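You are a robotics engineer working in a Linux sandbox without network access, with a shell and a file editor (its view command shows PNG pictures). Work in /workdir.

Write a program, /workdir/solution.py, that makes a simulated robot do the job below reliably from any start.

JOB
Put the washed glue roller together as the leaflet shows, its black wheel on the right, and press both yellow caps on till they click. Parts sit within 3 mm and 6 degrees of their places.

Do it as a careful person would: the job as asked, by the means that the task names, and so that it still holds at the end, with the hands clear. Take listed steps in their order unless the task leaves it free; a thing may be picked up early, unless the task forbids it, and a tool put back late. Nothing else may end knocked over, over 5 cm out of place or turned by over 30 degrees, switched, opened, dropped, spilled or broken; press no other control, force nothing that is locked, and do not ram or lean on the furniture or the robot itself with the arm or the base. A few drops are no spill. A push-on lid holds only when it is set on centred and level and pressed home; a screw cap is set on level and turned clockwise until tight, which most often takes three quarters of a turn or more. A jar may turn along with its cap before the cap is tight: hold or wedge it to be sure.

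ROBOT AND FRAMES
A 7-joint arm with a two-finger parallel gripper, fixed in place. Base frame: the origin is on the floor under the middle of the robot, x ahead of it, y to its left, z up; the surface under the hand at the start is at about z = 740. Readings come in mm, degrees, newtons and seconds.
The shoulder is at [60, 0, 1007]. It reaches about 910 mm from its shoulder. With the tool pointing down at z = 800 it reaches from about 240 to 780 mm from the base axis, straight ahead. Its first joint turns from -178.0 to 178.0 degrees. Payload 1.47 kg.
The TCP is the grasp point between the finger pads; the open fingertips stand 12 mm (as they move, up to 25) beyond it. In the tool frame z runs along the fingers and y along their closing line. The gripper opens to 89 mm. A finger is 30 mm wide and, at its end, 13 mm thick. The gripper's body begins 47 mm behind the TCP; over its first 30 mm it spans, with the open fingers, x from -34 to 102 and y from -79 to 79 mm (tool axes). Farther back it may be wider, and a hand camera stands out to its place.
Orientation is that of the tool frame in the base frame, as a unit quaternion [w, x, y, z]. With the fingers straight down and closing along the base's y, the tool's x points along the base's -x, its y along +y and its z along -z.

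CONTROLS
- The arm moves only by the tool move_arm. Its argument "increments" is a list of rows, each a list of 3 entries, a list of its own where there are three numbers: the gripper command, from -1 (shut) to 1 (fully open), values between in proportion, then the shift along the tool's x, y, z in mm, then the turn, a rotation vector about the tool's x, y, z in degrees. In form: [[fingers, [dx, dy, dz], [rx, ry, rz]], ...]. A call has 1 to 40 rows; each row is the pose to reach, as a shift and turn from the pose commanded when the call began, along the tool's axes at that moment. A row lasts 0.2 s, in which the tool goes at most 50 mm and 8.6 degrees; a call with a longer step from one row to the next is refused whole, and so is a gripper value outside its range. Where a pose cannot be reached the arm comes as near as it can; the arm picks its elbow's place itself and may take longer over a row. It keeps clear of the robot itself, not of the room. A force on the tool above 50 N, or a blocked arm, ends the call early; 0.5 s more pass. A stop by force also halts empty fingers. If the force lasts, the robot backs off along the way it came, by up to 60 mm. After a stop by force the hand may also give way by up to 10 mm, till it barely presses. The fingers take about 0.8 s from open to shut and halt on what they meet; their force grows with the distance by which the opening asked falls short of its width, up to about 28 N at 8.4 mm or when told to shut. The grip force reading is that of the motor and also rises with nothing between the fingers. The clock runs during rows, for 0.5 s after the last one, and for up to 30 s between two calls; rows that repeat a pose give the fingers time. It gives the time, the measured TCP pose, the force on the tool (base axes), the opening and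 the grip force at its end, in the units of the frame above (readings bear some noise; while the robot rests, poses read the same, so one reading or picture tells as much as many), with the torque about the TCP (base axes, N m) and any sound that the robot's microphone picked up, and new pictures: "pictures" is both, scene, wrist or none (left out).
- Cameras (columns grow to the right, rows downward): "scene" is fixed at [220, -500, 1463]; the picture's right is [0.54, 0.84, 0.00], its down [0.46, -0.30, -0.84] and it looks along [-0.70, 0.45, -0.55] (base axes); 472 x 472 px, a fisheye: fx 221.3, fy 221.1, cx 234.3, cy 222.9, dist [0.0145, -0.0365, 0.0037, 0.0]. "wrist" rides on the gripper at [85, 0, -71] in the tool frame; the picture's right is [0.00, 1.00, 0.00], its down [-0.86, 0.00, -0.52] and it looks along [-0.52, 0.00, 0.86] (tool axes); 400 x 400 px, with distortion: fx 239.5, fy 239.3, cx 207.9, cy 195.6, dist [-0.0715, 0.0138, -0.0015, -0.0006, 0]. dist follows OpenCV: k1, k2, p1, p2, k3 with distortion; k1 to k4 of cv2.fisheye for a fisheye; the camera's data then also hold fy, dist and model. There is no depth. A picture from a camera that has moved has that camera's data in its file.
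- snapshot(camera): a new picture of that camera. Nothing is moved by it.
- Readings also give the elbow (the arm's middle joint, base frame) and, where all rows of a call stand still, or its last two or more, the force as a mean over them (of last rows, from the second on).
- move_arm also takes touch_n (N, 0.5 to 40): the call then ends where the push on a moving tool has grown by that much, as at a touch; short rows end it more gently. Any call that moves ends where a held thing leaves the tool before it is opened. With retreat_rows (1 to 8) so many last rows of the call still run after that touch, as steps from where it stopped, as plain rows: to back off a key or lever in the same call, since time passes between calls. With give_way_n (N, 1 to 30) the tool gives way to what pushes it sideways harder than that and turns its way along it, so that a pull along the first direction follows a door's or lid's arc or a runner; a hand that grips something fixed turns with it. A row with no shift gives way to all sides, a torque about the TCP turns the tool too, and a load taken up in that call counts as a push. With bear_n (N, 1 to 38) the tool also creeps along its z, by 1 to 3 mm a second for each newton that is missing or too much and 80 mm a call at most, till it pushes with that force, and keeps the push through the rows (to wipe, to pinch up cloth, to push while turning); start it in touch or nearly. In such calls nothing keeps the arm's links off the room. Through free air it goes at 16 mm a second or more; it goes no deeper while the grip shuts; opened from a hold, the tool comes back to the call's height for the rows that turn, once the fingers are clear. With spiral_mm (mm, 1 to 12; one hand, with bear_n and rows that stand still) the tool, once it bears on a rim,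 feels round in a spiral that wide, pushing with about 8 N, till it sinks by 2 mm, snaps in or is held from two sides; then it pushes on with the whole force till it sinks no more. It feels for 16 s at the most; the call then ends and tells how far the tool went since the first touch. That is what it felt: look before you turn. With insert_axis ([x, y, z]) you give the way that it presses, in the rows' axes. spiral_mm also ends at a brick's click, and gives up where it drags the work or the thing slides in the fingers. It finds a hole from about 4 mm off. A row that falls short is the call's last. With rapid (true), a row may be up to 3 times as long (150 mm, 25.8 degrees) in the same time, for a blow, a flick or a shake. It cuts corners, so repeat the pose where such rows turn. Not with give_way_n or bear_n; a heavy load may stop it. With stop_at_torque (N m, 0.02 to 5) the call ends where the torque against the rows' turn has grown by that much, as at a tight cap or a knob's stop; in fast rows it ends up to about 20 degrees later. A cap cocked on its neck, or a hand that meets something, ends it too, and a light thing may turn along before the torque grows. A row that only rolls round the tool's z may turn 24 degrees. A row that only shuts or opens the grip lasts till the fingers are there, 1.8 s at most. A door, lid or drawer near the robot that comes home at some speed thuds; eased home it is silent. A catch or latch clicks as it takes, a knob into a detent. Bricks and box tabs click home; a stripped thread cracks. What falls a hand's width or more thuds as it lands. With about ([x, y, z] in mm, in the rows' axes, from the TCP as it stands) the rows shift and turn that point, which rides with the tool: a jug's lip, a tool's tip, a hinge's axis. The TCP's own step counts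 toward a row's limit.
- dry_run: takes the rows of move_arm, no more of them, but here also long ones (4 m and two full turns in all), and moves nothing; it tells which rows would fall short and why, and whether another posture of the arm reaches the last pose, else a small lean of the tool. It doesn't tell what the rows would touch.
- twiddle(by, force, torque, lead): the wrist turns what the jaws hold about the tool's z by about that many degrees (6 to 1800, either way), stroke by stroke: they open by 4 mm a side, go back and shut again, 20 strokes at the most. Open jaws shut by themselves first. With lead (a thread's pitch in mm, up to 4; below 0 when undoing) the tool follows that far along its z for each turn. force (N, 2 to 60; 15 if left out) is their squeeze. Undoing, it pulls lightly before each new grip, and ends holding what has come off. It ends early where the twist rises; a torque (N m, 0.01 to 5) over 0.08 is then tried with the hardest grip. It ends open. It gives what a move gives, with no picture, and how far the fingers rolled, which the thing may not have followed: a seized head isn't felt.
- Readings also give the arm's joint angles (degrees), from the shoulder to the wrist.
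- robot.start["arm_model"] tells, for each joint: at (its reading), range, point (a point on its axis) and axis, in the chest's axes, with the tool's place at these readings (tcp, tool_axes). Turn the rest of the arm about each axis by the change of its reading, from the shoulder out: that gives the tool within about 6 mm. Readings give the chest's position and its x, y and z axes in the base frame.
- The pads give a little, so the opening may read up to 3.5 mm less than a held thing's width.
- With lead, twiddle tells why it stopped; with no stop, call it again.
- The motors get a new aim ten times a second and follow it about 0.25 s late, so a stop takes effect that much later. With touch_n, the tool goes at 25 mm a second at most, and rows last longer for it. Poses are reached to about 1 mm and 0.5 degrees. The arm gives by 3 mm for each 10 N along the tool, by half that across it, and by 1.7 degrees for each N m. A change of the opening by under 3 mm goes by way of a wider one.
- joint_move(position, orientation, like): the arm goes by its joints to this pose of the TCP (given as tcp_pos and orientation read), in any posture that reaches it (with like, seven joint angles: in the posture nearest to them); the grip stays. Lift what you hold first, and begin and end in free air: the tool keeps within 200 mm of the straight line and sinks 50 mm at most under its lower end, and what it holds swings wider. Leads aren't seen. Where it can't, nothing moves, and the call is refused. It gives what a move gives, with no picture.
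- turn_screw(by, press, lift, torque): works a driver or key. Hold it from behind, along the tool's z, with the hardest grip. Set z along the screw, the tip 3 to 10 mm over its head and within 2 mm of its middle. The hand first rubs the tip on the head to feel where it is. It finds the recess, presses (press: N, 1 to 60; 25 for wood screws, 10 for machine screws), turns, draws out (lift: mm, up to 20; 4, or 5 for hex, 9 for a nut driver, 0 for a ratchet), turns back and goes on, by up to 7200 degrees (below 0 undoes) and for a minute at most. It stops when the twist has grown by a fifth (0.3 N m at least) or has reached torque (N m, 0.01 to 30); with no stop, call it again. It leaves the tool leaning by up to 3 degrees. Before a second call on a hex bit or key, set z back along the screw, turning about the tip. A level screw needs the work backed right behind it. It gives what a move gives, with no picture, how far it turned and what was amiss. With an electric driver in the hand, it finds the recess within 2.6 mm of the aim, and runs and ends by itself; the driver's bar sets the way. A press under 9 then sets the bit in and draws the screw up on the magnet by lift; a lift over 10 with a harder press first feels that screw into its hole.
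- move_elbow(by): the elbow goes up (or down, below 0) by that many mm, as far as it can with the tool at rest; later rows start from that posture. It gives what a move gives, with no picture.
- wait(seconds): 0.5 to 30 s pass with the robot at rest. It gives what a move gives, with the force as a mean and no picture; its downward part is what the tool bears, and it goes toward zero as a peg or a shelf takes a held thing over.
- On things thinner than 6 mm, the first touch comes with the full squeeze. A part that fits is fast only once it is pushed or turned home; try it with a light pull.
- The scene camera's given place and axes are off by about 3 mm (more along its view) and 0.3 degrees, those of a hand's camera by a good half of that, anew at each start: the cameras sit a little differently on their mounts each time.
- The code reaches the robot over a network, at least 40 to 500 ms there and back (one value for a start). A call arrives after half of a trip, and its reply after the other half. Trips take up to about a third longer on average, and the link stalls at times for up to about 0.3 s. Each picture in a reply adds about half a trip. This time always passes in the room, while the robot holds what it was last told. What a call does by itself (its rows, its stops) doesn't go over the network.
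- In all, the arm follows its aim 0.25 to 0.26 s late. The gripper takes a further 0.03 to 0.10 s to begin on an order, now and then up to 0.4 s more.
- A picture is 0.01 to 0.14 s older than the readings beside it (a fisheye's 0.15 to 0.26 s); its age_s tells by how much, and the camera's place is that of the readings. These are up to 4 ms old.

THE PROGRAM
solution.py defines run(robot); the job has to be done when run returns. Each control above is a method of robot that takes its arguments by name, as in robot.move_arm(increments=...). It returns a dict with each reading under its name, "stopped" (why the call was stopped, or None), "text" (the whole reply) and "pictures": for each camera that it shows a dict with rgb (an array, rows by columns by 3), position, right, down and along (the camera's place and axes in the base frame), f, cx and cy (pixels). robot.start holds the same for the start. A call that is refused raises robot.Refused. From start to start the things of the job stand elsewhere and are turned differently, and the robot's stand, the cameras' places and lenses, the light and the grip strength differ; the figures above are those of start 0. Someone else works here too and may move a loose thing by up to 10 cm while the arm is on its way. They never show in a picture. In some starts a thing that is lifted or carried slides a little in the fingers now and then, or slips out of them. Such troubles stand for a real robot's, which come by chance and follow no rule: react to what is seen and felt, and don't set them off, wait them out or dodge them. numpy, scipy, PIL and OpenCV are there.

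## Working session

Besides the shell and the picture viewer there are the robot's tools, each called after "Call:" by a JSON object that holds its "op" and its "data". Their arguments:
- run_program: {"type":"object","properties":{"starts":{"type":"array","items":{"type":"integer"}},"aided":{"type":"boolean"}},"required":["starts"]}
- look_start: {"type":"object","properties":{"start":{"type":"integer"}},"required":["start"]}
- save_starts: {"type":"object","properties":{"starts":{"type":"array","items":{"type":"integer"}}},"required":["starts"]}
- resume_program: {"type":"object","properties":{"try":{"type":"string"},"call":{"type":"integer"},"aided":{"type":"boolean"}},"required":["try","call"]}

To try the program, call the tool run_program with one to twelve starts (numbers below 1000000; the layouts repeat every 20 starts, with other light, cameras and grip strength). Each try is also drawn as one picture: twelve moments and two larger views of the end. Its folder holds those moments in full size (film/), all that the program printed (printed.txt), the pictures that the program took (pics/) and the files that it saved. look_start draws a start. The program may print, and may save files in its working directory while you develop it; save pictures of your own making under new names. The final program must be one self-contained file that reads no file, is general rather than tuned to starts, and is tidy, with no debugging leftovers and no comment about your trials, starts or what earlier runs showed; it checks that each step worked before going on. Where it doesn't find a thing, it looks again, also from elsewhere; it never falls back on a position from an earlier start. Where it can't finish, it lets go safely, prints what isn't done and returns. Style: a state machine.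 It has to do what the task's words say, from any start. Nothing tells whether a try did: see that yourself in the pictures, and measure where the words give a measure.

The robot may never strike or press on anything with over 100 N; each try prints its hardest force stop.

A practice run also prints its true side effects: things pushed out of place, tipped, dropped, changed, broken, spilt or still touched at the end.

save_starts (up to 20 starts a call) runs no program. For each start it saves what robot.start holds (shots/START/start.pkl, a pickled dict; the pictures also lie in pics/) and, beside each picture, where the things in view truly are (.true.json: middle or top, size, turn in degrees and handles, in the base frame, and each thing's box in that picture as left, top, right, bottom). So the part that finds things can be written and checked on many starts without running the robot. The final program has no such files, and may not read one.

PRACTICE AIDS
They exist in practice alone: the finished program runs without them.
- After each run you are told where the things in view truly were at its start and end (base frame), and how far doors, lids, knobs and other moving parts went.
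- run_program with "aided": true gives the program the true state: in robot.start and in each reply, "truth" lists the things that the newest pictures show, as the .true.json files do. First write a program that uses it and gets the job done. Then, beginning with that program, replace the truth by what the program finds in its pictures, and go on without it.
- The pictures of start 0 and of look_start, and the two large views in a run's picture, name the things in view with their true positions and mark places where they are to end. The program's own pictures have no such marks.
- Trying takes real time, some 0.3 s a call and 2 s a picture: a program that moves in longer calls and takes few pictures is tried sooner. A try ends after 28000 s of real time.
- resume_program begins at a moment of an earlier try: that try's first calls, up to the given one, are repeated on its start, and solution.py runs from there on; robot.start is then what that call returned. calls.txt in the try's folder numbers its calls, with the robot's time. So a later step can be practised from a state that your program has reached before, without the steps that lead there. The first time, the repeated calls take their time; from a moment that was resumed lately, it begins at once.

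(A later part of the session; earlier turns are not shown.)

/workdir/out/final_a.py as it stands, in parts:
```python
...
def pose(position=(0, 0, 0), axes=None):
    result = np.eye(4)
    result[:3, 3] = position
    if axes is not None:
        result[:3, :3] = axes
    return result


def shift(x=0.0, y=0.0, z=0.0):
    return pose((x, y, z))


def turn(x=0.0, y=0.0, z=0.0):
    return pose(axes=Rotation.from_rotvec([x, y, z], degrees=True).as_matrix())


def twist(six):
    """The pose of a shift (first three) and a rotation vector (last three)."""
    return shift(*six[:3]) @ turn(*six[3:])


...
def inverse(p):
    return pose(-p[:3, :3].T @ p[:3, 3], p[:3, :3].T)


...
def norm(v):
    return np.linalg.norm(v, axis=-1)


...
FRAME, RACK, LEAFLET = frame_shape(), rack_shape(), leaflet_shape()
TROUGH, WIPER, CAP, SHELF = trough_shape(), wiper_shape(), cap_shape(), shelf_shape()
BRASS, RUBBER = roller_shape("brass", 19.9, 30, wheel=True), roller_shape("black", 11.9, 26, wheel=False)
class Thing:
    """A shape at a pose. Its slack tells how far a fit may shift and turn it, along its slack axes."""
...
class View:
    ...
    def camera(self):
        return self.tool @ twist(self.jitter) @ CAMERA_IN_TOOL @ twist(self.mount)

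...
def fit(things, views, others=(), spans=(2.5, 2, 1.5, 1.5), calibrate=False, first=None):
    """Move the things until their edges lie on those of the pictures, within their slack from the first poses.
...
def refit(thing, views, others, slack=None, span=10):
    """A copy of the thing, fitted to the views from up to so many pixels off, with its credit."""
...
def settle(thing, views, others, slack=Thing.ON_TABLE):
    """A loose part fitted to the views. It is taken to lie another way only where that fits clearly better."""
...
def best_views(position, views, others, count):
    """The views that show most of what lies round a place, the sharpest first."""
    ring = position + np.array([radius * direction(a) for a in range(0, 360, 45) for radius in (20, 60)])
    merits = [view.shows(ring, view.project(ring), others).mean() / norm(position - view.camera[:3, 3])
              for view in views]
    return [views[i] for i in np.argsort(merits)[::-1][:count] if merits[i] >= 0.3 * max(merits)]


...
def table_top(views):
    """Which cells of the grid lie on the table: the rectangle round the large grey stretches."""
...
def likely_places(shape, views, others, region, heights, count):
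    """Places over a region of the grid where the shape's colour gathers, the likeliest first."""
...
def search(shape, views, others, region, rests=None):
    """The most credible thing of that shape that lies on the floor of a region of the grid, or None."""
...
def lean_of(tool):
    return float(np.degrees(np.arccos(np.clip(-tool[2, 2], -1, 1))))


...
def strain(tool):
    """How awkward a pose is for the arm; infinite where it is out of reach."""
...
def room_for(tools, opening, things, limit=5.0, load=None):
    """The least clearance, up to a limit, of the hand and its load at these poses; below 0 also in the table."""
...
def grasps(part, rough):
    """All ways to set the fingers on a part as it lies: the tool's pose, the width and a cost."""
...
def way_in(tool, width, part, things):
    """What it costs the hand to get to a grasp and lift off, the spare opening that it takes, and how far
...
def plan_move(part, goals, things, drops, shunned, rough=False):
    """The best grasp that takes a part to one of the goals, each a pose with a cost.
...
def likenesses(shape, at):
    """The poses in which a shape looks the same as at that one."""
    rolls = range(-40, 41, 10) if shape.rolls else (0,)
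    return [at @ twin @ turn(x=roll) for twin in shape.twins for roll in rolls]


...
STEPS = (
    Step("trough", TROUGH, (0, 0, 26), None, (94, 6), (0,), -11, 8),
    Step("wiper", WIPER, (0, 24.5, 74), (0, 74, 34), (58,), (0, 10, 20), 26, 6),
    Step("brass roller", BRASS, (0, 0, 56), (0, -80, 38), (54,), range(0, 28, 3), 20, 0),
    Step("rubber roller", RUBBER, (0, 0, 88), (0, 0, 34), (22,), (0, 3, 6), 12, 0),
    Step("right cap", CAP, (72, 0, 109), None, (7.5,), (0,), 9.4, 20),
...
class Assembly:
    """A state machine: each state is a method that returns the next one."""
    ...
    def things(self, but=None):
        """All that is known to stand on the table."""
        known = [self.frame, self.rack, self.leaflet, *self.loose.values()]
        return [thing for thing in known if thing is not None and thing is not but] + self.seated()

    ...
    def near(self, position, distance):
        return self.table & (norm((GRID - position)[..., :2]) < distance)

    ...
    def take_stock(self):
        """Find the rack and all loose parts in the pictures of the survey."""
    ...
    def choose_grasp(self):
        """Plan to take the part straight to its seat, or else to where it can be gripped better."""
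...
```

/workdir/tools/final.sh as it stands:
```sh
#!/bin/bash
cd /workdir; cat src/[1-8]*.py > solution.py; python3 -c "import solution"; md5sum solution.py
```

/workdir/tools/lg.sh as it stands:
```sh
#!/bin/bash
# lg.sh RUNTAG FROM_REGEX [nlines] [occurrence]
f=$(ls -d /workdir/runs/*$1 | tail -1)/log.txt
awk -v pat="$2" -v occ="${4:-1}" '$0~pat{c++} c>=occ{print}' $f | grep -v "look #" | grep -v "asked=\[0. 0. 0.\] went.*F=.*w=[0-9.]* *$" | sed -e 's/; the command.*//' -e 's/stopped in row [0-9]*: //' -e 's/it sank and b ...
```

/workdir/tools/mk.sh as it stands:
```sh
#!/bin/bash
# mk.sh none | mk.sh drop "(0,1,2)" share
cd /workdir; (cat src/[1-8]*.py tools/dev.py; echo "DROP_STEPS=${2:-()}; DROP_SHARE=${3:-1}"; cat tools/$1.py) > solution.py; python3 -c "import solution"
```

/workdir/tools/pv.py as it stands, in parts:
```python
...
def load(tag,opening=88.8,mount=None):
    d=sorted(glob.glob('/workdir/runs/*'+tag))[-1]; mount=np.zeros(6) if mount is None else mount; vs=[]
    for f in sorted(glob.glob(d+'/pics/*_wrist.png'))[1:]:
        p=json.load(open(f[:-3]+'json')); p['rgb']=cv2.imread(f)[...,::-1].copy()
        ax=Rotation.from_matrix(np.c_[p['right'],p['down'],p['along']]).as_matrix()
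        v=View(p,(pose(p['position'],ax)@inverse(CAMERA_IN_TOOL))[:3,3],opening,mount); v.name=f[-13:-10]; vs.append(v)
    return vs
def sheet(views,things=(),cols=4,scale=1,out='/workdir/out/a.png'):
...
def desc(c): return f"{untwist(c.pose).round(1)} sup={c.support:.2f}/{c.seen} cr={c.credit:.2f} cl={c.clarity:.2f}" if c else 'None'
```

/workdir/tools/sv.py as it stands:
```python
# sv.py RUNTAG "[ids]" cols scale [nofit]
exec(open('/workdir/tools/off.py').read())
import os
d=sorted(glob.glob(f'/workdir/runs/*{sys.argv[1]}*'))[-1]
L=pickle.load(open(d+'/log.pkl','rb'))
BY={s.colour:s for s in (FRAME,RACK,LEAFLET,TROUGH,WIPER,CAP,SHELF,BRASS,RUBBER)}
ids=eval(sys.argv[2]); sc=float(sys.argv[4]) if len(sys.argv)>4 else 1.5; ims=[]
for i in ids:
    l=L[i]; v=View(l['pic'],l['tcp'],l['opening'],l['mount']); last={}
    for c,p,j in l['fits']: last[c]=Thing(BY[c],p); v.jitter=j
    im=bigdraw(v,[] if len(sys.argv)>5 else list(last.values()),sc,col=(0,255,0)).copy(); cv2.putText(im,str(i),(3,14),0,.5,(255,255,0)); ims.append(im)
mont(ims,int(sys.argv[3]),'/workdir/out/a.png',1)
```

```bash
cd /workdir && cat > tools/t47.py <<'E'
exec(open('/workdir/tools/pv.py').read())
mount=np.zeros(6); vs=load('029_start221',88.8,mount); by={v.name:v for v in vs}
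class R: start={'orientation':[0,0,1,0],'tcp_pos':[443,248,1077],'gripper_width':89}
J=Assembly(R); J.views=s=vs[:5]; J.table=tb=table_top(s); J.leaflet=L=search(LEAFLET,s,[],tb); F=search(FRAME,s,[L],tb); c=vs[5:9]; F=refit(F,c,[L]); fit([F],c,[L],(5,4,3,2,1.5,1.5),calibrate=True); J.frame=F
J.take_stock(); print('rack',desc(J.rack),'leaflet',desc(J.leaflet))
for k,t in J.loose.items(): print(k.name,desc(t))
print(likely_places(RACK,s,[F,L],J.near(F.position,550),[8],6))
T=refit(Thing(RACK,shift(424,-140,740)@turn(z=-90)),best_views(np.array([424,-140,748.]),s,[F,L],3),[F,L]); print('true',desc(T))
sheet(s+[by['082'],by['084'],by['087']],[J.rack],4,0.8)
E
export OMP_NUM_THREADS=1 OPENBLAS_NUM_THREADS=1; python3 tools/t47.py
```

```text
rack [ 423.1 -138.7  740.     0.    -0.   -90.2] sup=0.82/489 cr=0.56 cl=0.46 leaflet [567.1 205.9 740.1 -23.   24.3 -90.9] sup=0.83/201 cr=0.57 cl=0.45
wiper [ 497.1 -138.9  774.     0.    -0.   -90.2] sup=0.00/0 cr=0.00 cl=0.00
brass roller [ 343.1 -138.4  778.     0.    -0.   -90.2] sup=0.00/0 cr=0.00 cl=0.00
rubber roller [ 423.1 -138.7  774.     0.    -0.   -90.2] sup=0.00/0 cr=0.00 cl=0.00
right cap [491.4 398.5 749.8   0.   -0.   66.6] sup=0.87/198 cr=0.76 cl=0.54
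left cap [516.6 328.  749.8   0.   -0.   45.1] sup=0.79/338 cr=0.65 cl=0.51
shelf [432.3 306.3 744.8   0.    0.   90. ] sup=0.94/544 cr=0.91 cl=0.62
trough [333.9 295.3 754.    0.    0.   63.5] sup=0.96/270 cr=0.90 cl=0.47
[array([ 420., -142.,  748.]), array([ 486., -142.,  748.]), array([ 360., -118.,  748.]), array([ 372., -184.,  748.]), array([ 444., -202.,  748.]), array([444., -82., 748.])]
true [ 423.1 -138.6  740.     0.    -0.   -90.2] sup=0.82/489 cr=0.55 cl=0.46
```

View /workdir/out/a.png

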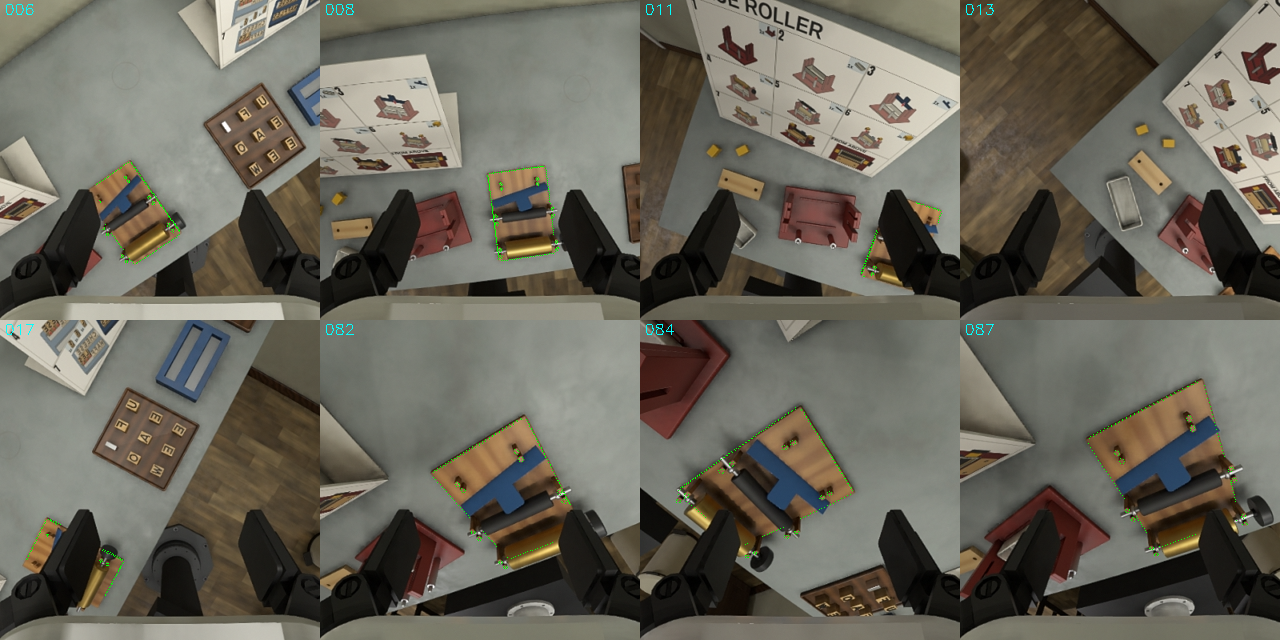

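```bash
cd /workdir && cat > tools/t46.py <<'E'
exec(open('/workdir/tools/pv.py').read())
import time,pickle
mount=np.zeros(6); vs=load('029_start221',88.8,mount); by={v.name:v for v in vs}
s=vs[:5]; L=Thing(LEAFLET,twist([567.1,205.9,740.1,-23.,24.3,-90.9])); F=Thing(FRAME,shift(429.8,98.4,740)@turn(z=-80)); c=vs[5:9]; F=refit(F,c,[L]); fit([F],c,[L],(5,4,3,2,1.5,1.5),calibrate=True)
R=Thing(RACK,shift(423.1,-138.7,740)@turn(z=-90.2))
W0=Thing(WIPER,shift(457.8,-142.5,765.5)@turn(z=-79)@turn(x=51))
v=[by['103'],by['105']]
rol=[Thing(BRASS,R.pose@shift(0,-80,38)),Thing(RUBBER,R.pose@shift(0,0,34))]
r=refit(R,v,[F,L,W0]+rol,span=6); print('rack',desc(r))
W=settle(W0,v,[F,L,R]+rol); print('wiper',desc(W))
rr=refit(rol[1],v,[F,L,R,W,rol[0]],(3,3,1,.1,.1,2)); print('rubber',desc(rr))
others=[F,L,r,Thing(TROUGH,F.pose@shift(0,0,26))]+rol
pickle.dump([(t.shape.colour,t.pose) for t in [W]+others],open('/workdir/out/w221.pkl','wb'))
goals=[(g,0) for g in likenesses(WIPER,F.pose@shift(0,24.5,74))]
P=plan_move(W,goals,others,(0,10,20),[]); print('plan',P.cost)
rows=[]
for tool,width,cost in grasps(W,False):
    if strain(tool)<np.inf:
        rows.append((round(room_for([tool],width,others),1),width,round(room_for([tool],width+9,others),1),round(room_for([tool],width+6,[W]),1),round(lean_of(tool)),round(cost,1),way_in(tool,width,W,others)[0],min(round(lean_of(g@inverse(W.pose)@tool)) for g,_ in goals)))
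for x in sorted(rows,reverse=True)[:60:3]: print(x)
E
export OMP_NUM_THREADS=1 OPENBLAS_NUM_THREADS=1; python3 tools/t46.py | sed 's/np.float64//g; s/[()]//g'
```

```text
rack [ 424.9 -139.6  739.9    0.    -0.   -90. ] sup=0.71/412 cr=0.63 cl=0.45
wiper [ 457.9 -142.6  765.5   42.5  -34.9  -73.1] sup=0.92/446 cr=0.89 cl=0.64
rubber [ 423.4 -140.1  773.6    0.     0.   -90.1] sup=0.81/352 cr=0.72 cl=0.43
plan 10.615881283072225
5.0, 32, 5.0, 3.1, 18, 6.0, 0.0, 33
5.0, 32, 4.6, 3.1, 12, 6.0, 0.26951580303428635, 39
4.9, 32, 4.1, 3.1, 30, 6.0, 0.42487972162945464, 21
3.3, 32, 2.6, 3.1, 37, 6.0, 1.136640521864945, 14
1.2, 32, 0.6, 3.1, 45, 6.0, 3.391050871721231, 6
0.7, 32, 0.7, 3.1, 24, 6.0, inf, 27
-0.9, 32, -1.0, 3.1, 53, 1.0, inf, 104
-0.9, 32, -1.6, 3.1, 45, 1.0, inf, 6
-1.2, 32, -1.2, 3.1, 37, 6.0, inf, 88
-1.3, 32, -1.8, 3.1, 53, 6.0, inf, 2
-1.6, 32, -2.5, 3.1, 30, 1.0, inf, 21
-1.8, 32, -1.7, 3.1, 37, 1.0, inf, 88
-2.3, 32, -3.2, 3.1, 24, 1.0, inf, 27
-3.0, 32, -3.1, 3.1, 45, 0.5, inf, 96
-3.0, 32, -3.6, 3.1, 37, 0.5, inf, 14
-3.0, 32, -3.7, 3.1, 45, 0.5, inf, 6
-3.2, 32, -3.1, 3.1, 30, 1.0, inf, 81
-3.2, 32, -3.4, -355.3, 60, 0.5, inf, 111
-3.2, 32, -4.0, 3.1, 30, 0.5, inf, 21
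-3.4, 52, -35.5, -24.7, 57, 7.0, inf, 90
```

```bash
cd /workdir && tools/mk.sh none; cat > tools/t48.py <<'E'
exec(open('/workdir/tools/pv.py').read())
vs=load('029_start231'); print(len(vs),[v.name for v in vs[55:110]])
E
python3 tools/t48.py; grep -v "move_arm$\|snapshot$" runs/029_start231/calls.txt | head
```

```text
187 ['210', '212', '216', '218', '221', '225', '227', '230', '232', '236', '239', '244', '246', '251', '263', '266', '268', '270', '275', '277', '282', '286', '288', '304', '306', '312', '314', '318', '330', '332', '338', '340', '344', '349', '351', '358', '360', '362', '364', '368', '370', '373', '377', '379', '383', '386', '388', '390', '392', '394', '397', '399', '403', '405', '407']
```

Call:
{"op": "run_program", "data": {"starts": [221,231], "aided": true}}

```text
start 221: the program ran to its end; ended at 671 s after 313 calls; force stops 0; side effects: none; picture: runs/030_start221/film.png
truly, at the start (base frame, mm): roller frame middle [416.0, 96.0, 793.0], turned -80.0 degrees; glue trough middle [335.0, 295.0, 754.0], turned -117.0 degrees; glue wiper middle [458.0, -143.0, 765.0], turned -79.0 degrees; brass roller middle [344.0, -149.0, 778.0], turned -90.0 degrees; rubber roller middle [424.0, -140.0, 774.0], turned -90.0 degrees; feed shelf middle [433.0, 305.0, 745.0], turned -90.0 degrees; metal spacer middle [462.0, -459.0, 755.0], turned -90.0 degrees; letter o block middle [398.0, -459.0, 757.0], turned -90.0 degrees; letter w block middle [334.0, -459.0, 757.0], turned -88.0 degrees; letter f block middle [462.0, -515.0, 757.0], turned -89.0 degrees; letter a block middle [398.0, -515.0, 757.0], turned -90.0 degrees; letter e block middle [334.0, -515.0, 757.0], turned -87.0 degrees; letter u block middle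 [462.0, -571.0, 757.0], turned -89.0 degrees; letter e block middle [398.0, -571.0, 757.0], turned -88.0 degrees
truly, at the end (base frame, mm): roller frame middle [416.0, 96.0, 793.0], turned -80.0 degrees; glue trough middle [429.0, 97.0, 766.0], turned 100.0 degrees; glue wiper middle [453.0, 102.0, 814.0], turned -80.0 degrees; brass roller middle [431.0, 89.0, 796.0], turned -80.0 degrees; rubber roller middle [429.0, 98.0, 828.0], turned -80.0 degrees; feed shelf middle [374.0, 89.0, 811.0], turned -80.0 degrees; bearing cap middle [442.0, 27.0, 849.0], turned 100.0 degrees; bearing cap middle [416.0, 169.0, 849.0], turned -80.0 degrees; roller leaflet middle [664.0, 200.0, 873.0], turned -93.0 degrees
rubber roller: it did not go in
left cap: it is not where it was
The glue roller is put together.

start 231: the program ran to its end; ended at 1337 s after 440 calls; force stops 0; side effects: gr cap0 on the floor; picture: runs/030_start231/film.png
truly, at the start (base frame, mm): roller frame middle [359.0, 425.0, 793.0], turned 41.0 degrees; glue trough middle [177.0, 544.0, 754.0], turned -61.0 degrees; glue wiper middle [578.0, 308.0, 774.0], turned -48.0 degrees; brass roller middle [490.0, 208.0, 778.0], turned -45.0 degrees; rubber roller middle [540.0, 271.0, 774.0], turned -45.0 degrees; feed shelf middle [238.0, 670.0, 745.0], turned -115.0 degrees; bearing cap middle [384.0, 738.0, 750.0], turned -120.0 degrees; bearing cap middle [315.0, 557.0, 750.0], turned -127.0 degrees
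truly, at the end (base frame, mm): roller frame middle [359.0, 425.0, 793.0], turned 41.0 degrees; glue trough middle [350.0, 435.0, 766.0], turned -139.0 degrees; glue wiper middle [333.0, 454.0, 814.0], turned 41.0 degrees; brass roller middle [357.0, 442.0, 796.0], turned 41.0 degrees; rubber roller middle [350.0, 436.0, 828.0], turned 41.0 degrees; feed shelf middle [238.0, 670.0, 745.0], turned -115.0 degrees; bearing cap middle [-429.0, 773.0, 10.0], turned 8.0 degrees; bearing cap middle [404.0, 483.0, 849.0], turned -139.0 degrees; roller leaflet middle [607.0, 590.0, 873.0], turned -40.0 degrees
right cap: it slipped out of the fingers
left cap: it is not where it was
left cap: it is not to be seen
left cap: it is not to be seen
left cap: it is not to be seen
left cap: it is not to be seen
left cap: it is not to be seen
left cap: it is not to be seen
left cap: it is not to be seen
left cap: it is not to be seen
left cap: it is not to be seen
left cap: it is not to be seen
left cap: it is not to be seen
Not done: left cap, shelf
```

```bash
cd /workdir && tools/lg.sh 030_start221 "== locate .wiper" 40 | grep "inspect\|plan\|^==\|!!" | cut -c1-140 | head -8; echo; tools/lg.sh 030_start231 "== choose_grasp .right cap" 32 | cut -c1-150; python3 - <<'E'
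import pickle
L=pickle.load(open('/workdir/runs/030_start231/log.pkl','rb'))
for i,l in enumerate(L[55:75],55): print(i,l['t'],l['tcp'].round(),[t['centre'] for t in l['truth'] if t['name']=='bearing cap'])
E
```

```text
== locate [wiper] t=134.4 cpu=35
 inspect #25 [485.8 -141.3 770.3] up=[0.07 -0.29 0.95] sup=0.34 cr=0.01 cl=0.11 TRUE ([458.0, -143.0, 765.0], 51)
== hunt [wiper] t=145.2 cpu=37
 inspect #30 [457.5 -142.5 764.8] up=[-0. 0.8 0.6] sup=0.95 cr=0.92 cl=0.65 TRUE ([458.0, -143.0, 765.0], 51)
== choose_grasp [wiper] t=229.6 cpu=201
 plan w=32+20 lean=24/29 drop=0 cost=11.7 staging=False at=[453. -143. 797.] goalup=[-0. 0. 1.]
== pick [wiper] t=229.6 cpu=202
== carry [wiper] t=247.0 cpu=203

== choose_grasp [right cap] t=305.3 cpu=71
 misfit 274.8 mm 19.0 deg [-20.1 255.6 -98.9]
 plan w=30.069416918187414+9 lean=24/24 drop=0 cost=16.1 staging=True at=[378. 737. 774.] goalup=[0. 0. 1.]
== pick [right cap] t=305.3 cpu=79
 fit yellow [52] moved=[0. -0.2 0. -0. 0. -0.3] sup=0.86/69 cr=0.72 cl=0.65
 mv t=323.2 {touch_n: 5} asked=[12.5 16.4 -43.8] went=[12.3 18.2 -42.9] F=[0.0, -0.6, 1.0] w=38.7 
 fit yellow [53] moved=[0.3 0.4 -0.1 -0. 0. -0.4] sup=0.86/85 cr=0.68 cl=0.46
 mv t=325.3 {touch_n: 5} asked=[6.4 6. -20.8] went=[5.8 5.9 -20.9] F=[-0.3, -0.1, 0.1] w=38.7 
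 mv t=329.5 {give_way_n: 3, touch_n: 20} asked=[-3.2 -7.3 45.] went=[-3.3 -8.2 42.4] F=[0.2, 0.1, -0.8] w=28.5 lift=43.6 
 hand #54 [1.2 -0.2 -0.8 -0. -0.2 -0.1] sup=0.38 cl=0.21
== set_down [right cap] t=329.5 cpu=80
 mv t=334.3 {} asked=[-255.1 -223.9 0.1] went=[-254.4 -224.6 1.1] F=[-0.2, 0.7, 0.2] w=0.0 lift=136.0 thud 
!! Trouble(it slipped out of the fingers)
== recover [right cap] t=334.3 cpu=80
== locate [right cap] t=334.3 cpu=80
 mv t=336.3 {} asked=[0. 0. 0.] went=[0.6 -0.2 -0.8] F=[0.7, 0.3, 0.7] w=88.7 thud, thud 
 inspect #56 [123.5 502.8 749.8] up=[1. 0. -0.] sup=0.00 cr=0.00 cl=0.02 TRUE ([315.0, 557.0, 750.0], 0)
== hunt [right cap] t=343.5 cpu=82
 fit yellow [55, 56] moved=[0. 0. 0. 0. 0. 0.] sup=0.00/0 cr=0.00 cl=0.00
 fit yellow [55, 56] moved=[0. 0. 0. 0. 0. 0.] sup=0.00/0 cr=0.00 cl=0.00
 search yellow -> [201.4 638.7 749.6] up=[-1. 0. 0.] sup=0.49 cr=0.03 cl=0.15 3s
 search yellow -> [315.4 556.1 749.8] up=[-0. -0. 1.] sup=0.85 cr=0.71 cl=0.44 19s
 inspect #61 [314.3 556.7 749.8] up=[0. 0. 1.] sup=0.83 cr=0.63 cl=0.58 TRUE ([315.0, 557.0, 750.0], 0)
== choose_grasp [right cap] t=395.5 cpu=108
 misfit 152.6 mm 12.5 deg [-89.6 74. -98.9]
 plan w=20+20 lean=0/0 drop=0 cost=0.0 staging=False at=[314. 557. 771.] goalup=[0. 0. 1.]
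== pick [right cap] t=395.5 cpu=109
 fit yellow [62] moved=[0.8 -0.3 -0.2 -0. 0. -0.8] sup=0.96/103 cr=0.83 cl=0.67
 fit yellow [62] moved=[0.7 -0.5 -1.4 -1. 0.2 -0.2] sup=0.96/102 cr=0.83 cl=0.69
 mv t=405.2 {touch_n: 5} asked=[0.3 0.8 -47.2] went=[-0.6 -1.7 -48.3] F=[0.5, 0.0, -0.4] w=40.1 
 fit yellow [63] moved=[-0.2 -0.7 -0.4 -0. 0. 0.2] sup=0.95/103 cr=0.81 cl=0.62
 fit yellow [63] moved=[0.8 -0.7 -1.3 -1.2 0.1 -0.3] sup=0.93/103 cr=0.79 cl=0.65
55 339.9 [136. 536. 884.] [[-429.0, 773.0, 10.0], [315.0, 557.0, 750.0]]
56 343.5 [ 85. 515. 884.] [[-429.0, 773.0, 10.0], [315.0, 557.0, 750.0]]
57 356.3 [ 197.  403. 1021.] [[-429.0, 773.0, 10.0], [315.0, 557.0, 750.0]]
58 358.2 [ 233.  454. 1022.] [[-429.0, 773.0, 10.0], [315.0, 557.0, 750.0]]
59 366.3 [  28.  425. 1020.] [[-429.0, 773.0, 10.0], [315.0, 557.0, 750.0]]
60 391.9 [338. 586. 885.] [[-429.0, 773.0, 10.0], [315.0, 557.0, 750.0]]
61 395.5 [286. 582. 886.] [[-429.0, 773.0, 10.0], [315.0, 557.0, 750.0]]
62 401.9 [315. 556. 840.] [[-429.0, 773.0, 10.0], [315.0, 557.0, 750.0]]
63 405.2 [315. 554. 791.] [[-429.0, 773.0, 10.0], [315.0, 557.0, 750.0]]
64 411.8 [314. 557. 815.] [[-429.0, 773.0, 10.0], [314.0, 556.0, 795.0]]
65 417.5 [403. 482. 896.] [[-429.0, 773.0, 10.0], [405.0, 481.0, 871.0]]
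66 419.5 [403. 484. 882.] [[-429.0, 773.0, 10.0], [404.0, 482.0, 859.0]]
67 433.1 [422. 499. 962.] [[-429.0, 773.0, 10.0], [404.0, 483.0, 849.0]]
68 436.5 [388. 502. 962.] [[-429.0, 773.0, 10.0], [404.0, 483.0, 849.0]]
69 441.1 [137. 537. 885.] [[-429.0, 773.0, 10.0], [404.0, 483.0, 849.0]]
70 444.6 [ 86. 513. 884.] [[-429.0, 773.0, 10.0], [404.0, 483.0, 849.0]]
71 458.1 [ 195.  404. 1023.] [[-429.0, 773.0, 10.0], [404.0, 483.0, 849.0]]
72 460.0 [ 234.  453. 1021.] [[-429.0, 773.0, 10.0], [404.0, 483.0, 849.0]]
73 468.1 [  26.  426. 1021.] [[-429.0, 773.0, 10.0], [404.0, 483.0, 849.0]]
74 504.5 [ 219.  573. 1021.] [[-429.0, 773.0, 10.0], [404.0, 483.0, 849.0]]
```

```bash
cd /workdir && export OMP_NUM_THREADS=1 OPENBLAS_NUM_THREADS=1; python3 tools/sv.py 030_start231 "[53,54,55,57,58,59]" 3 1
```

```text
(no output)
```

View /workdir/out/a.png

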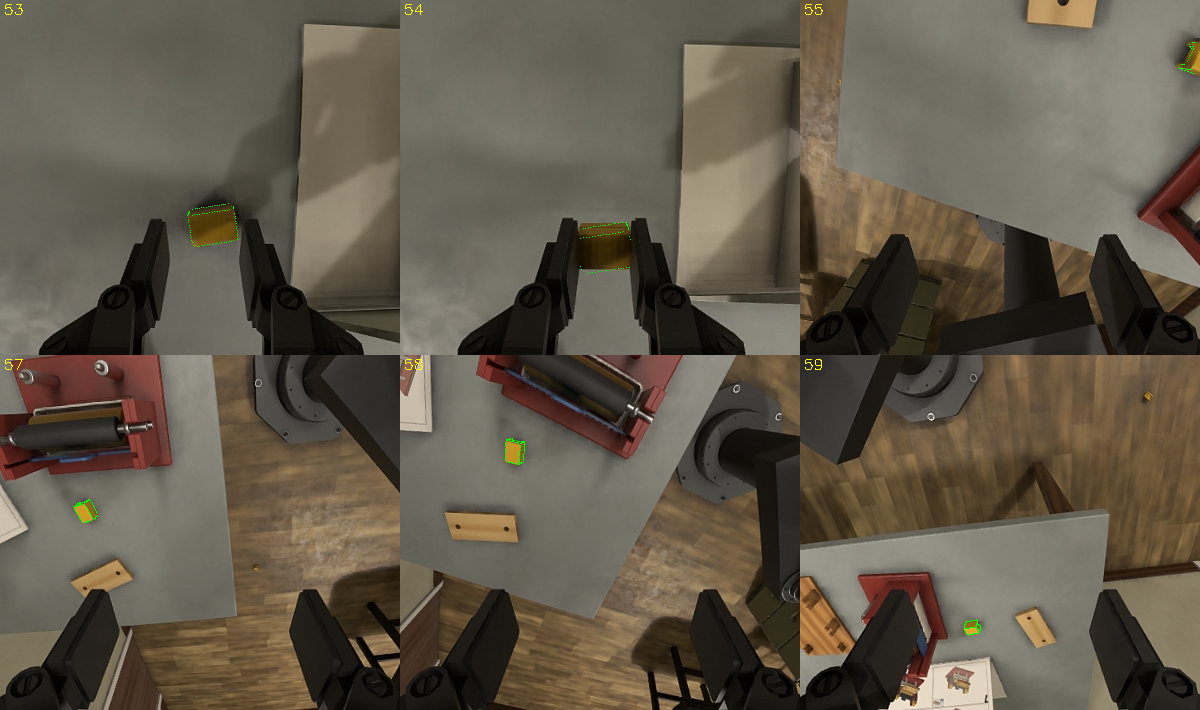

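```bash
cd /workdir && for d in runs/01[89]* runs/02[068]* runs/030*; do grep -q "DROP_STEPS=()" $d/solution.py || grep -q "stale" $d/solution.py || continue; awk -v d=$(basename $d) '/^== /{st=$2" "$3} /give_way_n.: 3, .touch_n.: 20.*lift=/{split($2,a,"="); t0=a[2]} /^   mv/{last=$0} /^!!.*slipped/{split(last,b," "); split(b[2],c,"="); sub(/.*asked=/,"",last); sub(/went.*w=/,"w=",last); print d, st, "dt=" c[2]-t0, substr(last,1,70)}' $d/log.txt; done; grep -c "" /dev/null; for d in runs/01[89]* runs/026*; do grep -l "staging=True" $d/log.txt; done | tr '\n' ' '
```

```text
026_start62 carry [right dt=2 [ 0.  -0.  90.2] w=0.1 lift=36.6 thud 
028_start74 find_frame [right dt=17.2 [220.7   1.7   0.5] w=0.0 lift=77.9 thud 
028_start74 set_down [right dt=6.8 [-432.7   83.    -2. ] w=0.1 lift=133.5 thud stopped in row 14: the he
028_start97 carry [shelf] dt=4.6 [ 226.1 -256.9    0.4] w=0.0 lift=133.1 thud stopped in row 8: the hel
030_start231 set_down [right dt=4.8 [-255.1 -223.9    0.1] w=0.0 lift=136.0 thud 
0
runs/019_start1/log.txt runs/019_start11/log.txt runs/019_start6/log.txt 
```

```bash
cd /workdir && cat > tools/t49.py <<'E'
exec(open('/workdir/tools/pv.py').read())
import pickle
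mount=np.zeros(6); vs=load('029_start221',88.8,mount); by={v.name:v for v in vs}
class R: start={'orientation':[0,0,1,0],'tcp_pos':[443,248,1077],'gripper_width':89}
J=Assembly(R); J.views=s=vs[:5]; J.table=tb=table_top(s); J.leaflet=L=search(LEAFLET,s,[],tb); F=search(FRAME,s,[L],tb); c=vs[5:9]; F=refit(F,c,[L]); fit([F],c,[L],(5,4,3,2,1.5,1.5),calibrate=True); J.frame=F
J.take_stock(); J.done=[STEPS[0]]; del J.loose[STEPS[0]]
q=[v for v in vs if v.name>='082']
def lr(target,distance,count,blinds,taken=()):
    new=[q.pop(0) for _ in range(count)]; print('look',distance,[v.name for v in new],[round(norm(v.camera[:3,3]-target)) for v in new]); return list(taken)+new
J.look_round=lr
_i=J.inspect
def ins(g,o):
    p=_i(g,o); print('  inspect',desc(p),'rack',J.rack.position); return p
J.inspect=ins
st=J.locate
while st.__name__!='choose_grasp': st=st()
pickle.dump([(t.shape.colour,t.pose) for t in [J.loose[J.step]]+J.things(but=J.loose[J.step])],open('/workdir/out/w221.pkl','wb'))
try: J.choose_grasp(); print(J.plan.cost)
except Trouble as e: print(e)
E
export OMP_NUM_THREADS=1 OPENBLAS_NUM_THREADS=1; python3 tools/t49.py; sed -n 60,90p runs/029_start221/calls.txt | awk '{printf "%s %s %s; ",$1,$2,substr($4,1,4)}'
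```

```text
look 240 ['082', '084'] [240, 242]
  inspect [ 478.  -143.   769.9  -22.6   11.8  -76.3] sup=0.40/128 cr=0.04 cl=0.21 rack [ 425.54 -140.01  740.02]
look 400 ['087', '089', '093'] [215, 258, 400]
look 240 ['095', '099'] [398, 402]
  inspect [ 457.2 -144.   765.3   43.1  -35.   -73. ] sup=0.75/446 cr=0.73 cl=0.52 rack [ 423.4  -140.7   740.22]
11.064177901338308
60 122.1 move; 61 125.3 move; 62 126.3 move; 63 126.4 snap; 64 129.1 move; 65 133.3 move; 66 133.4 snap; 67 136.7 move; 68 136.8 snap; 69 161.4 move; 70 161.5 snap; 71 165.1 move; 72 165.2 snap; 73 171.5 move; 74 174.1 move; 75 174.2 snap; 76 176.2 move; 77 176.3 snap; 78 181.1 move; 79 184.3 move; 80 184.4 snap; 81 219.1 move; 82 220.1 move; 83 220.2 snap; 84 223.7 move; 85 223.9 snap; 86 234.7 move; 87 238.2 move; 88 238.4 snap; 89 241.7 move; 90 241.8 snap; 
```

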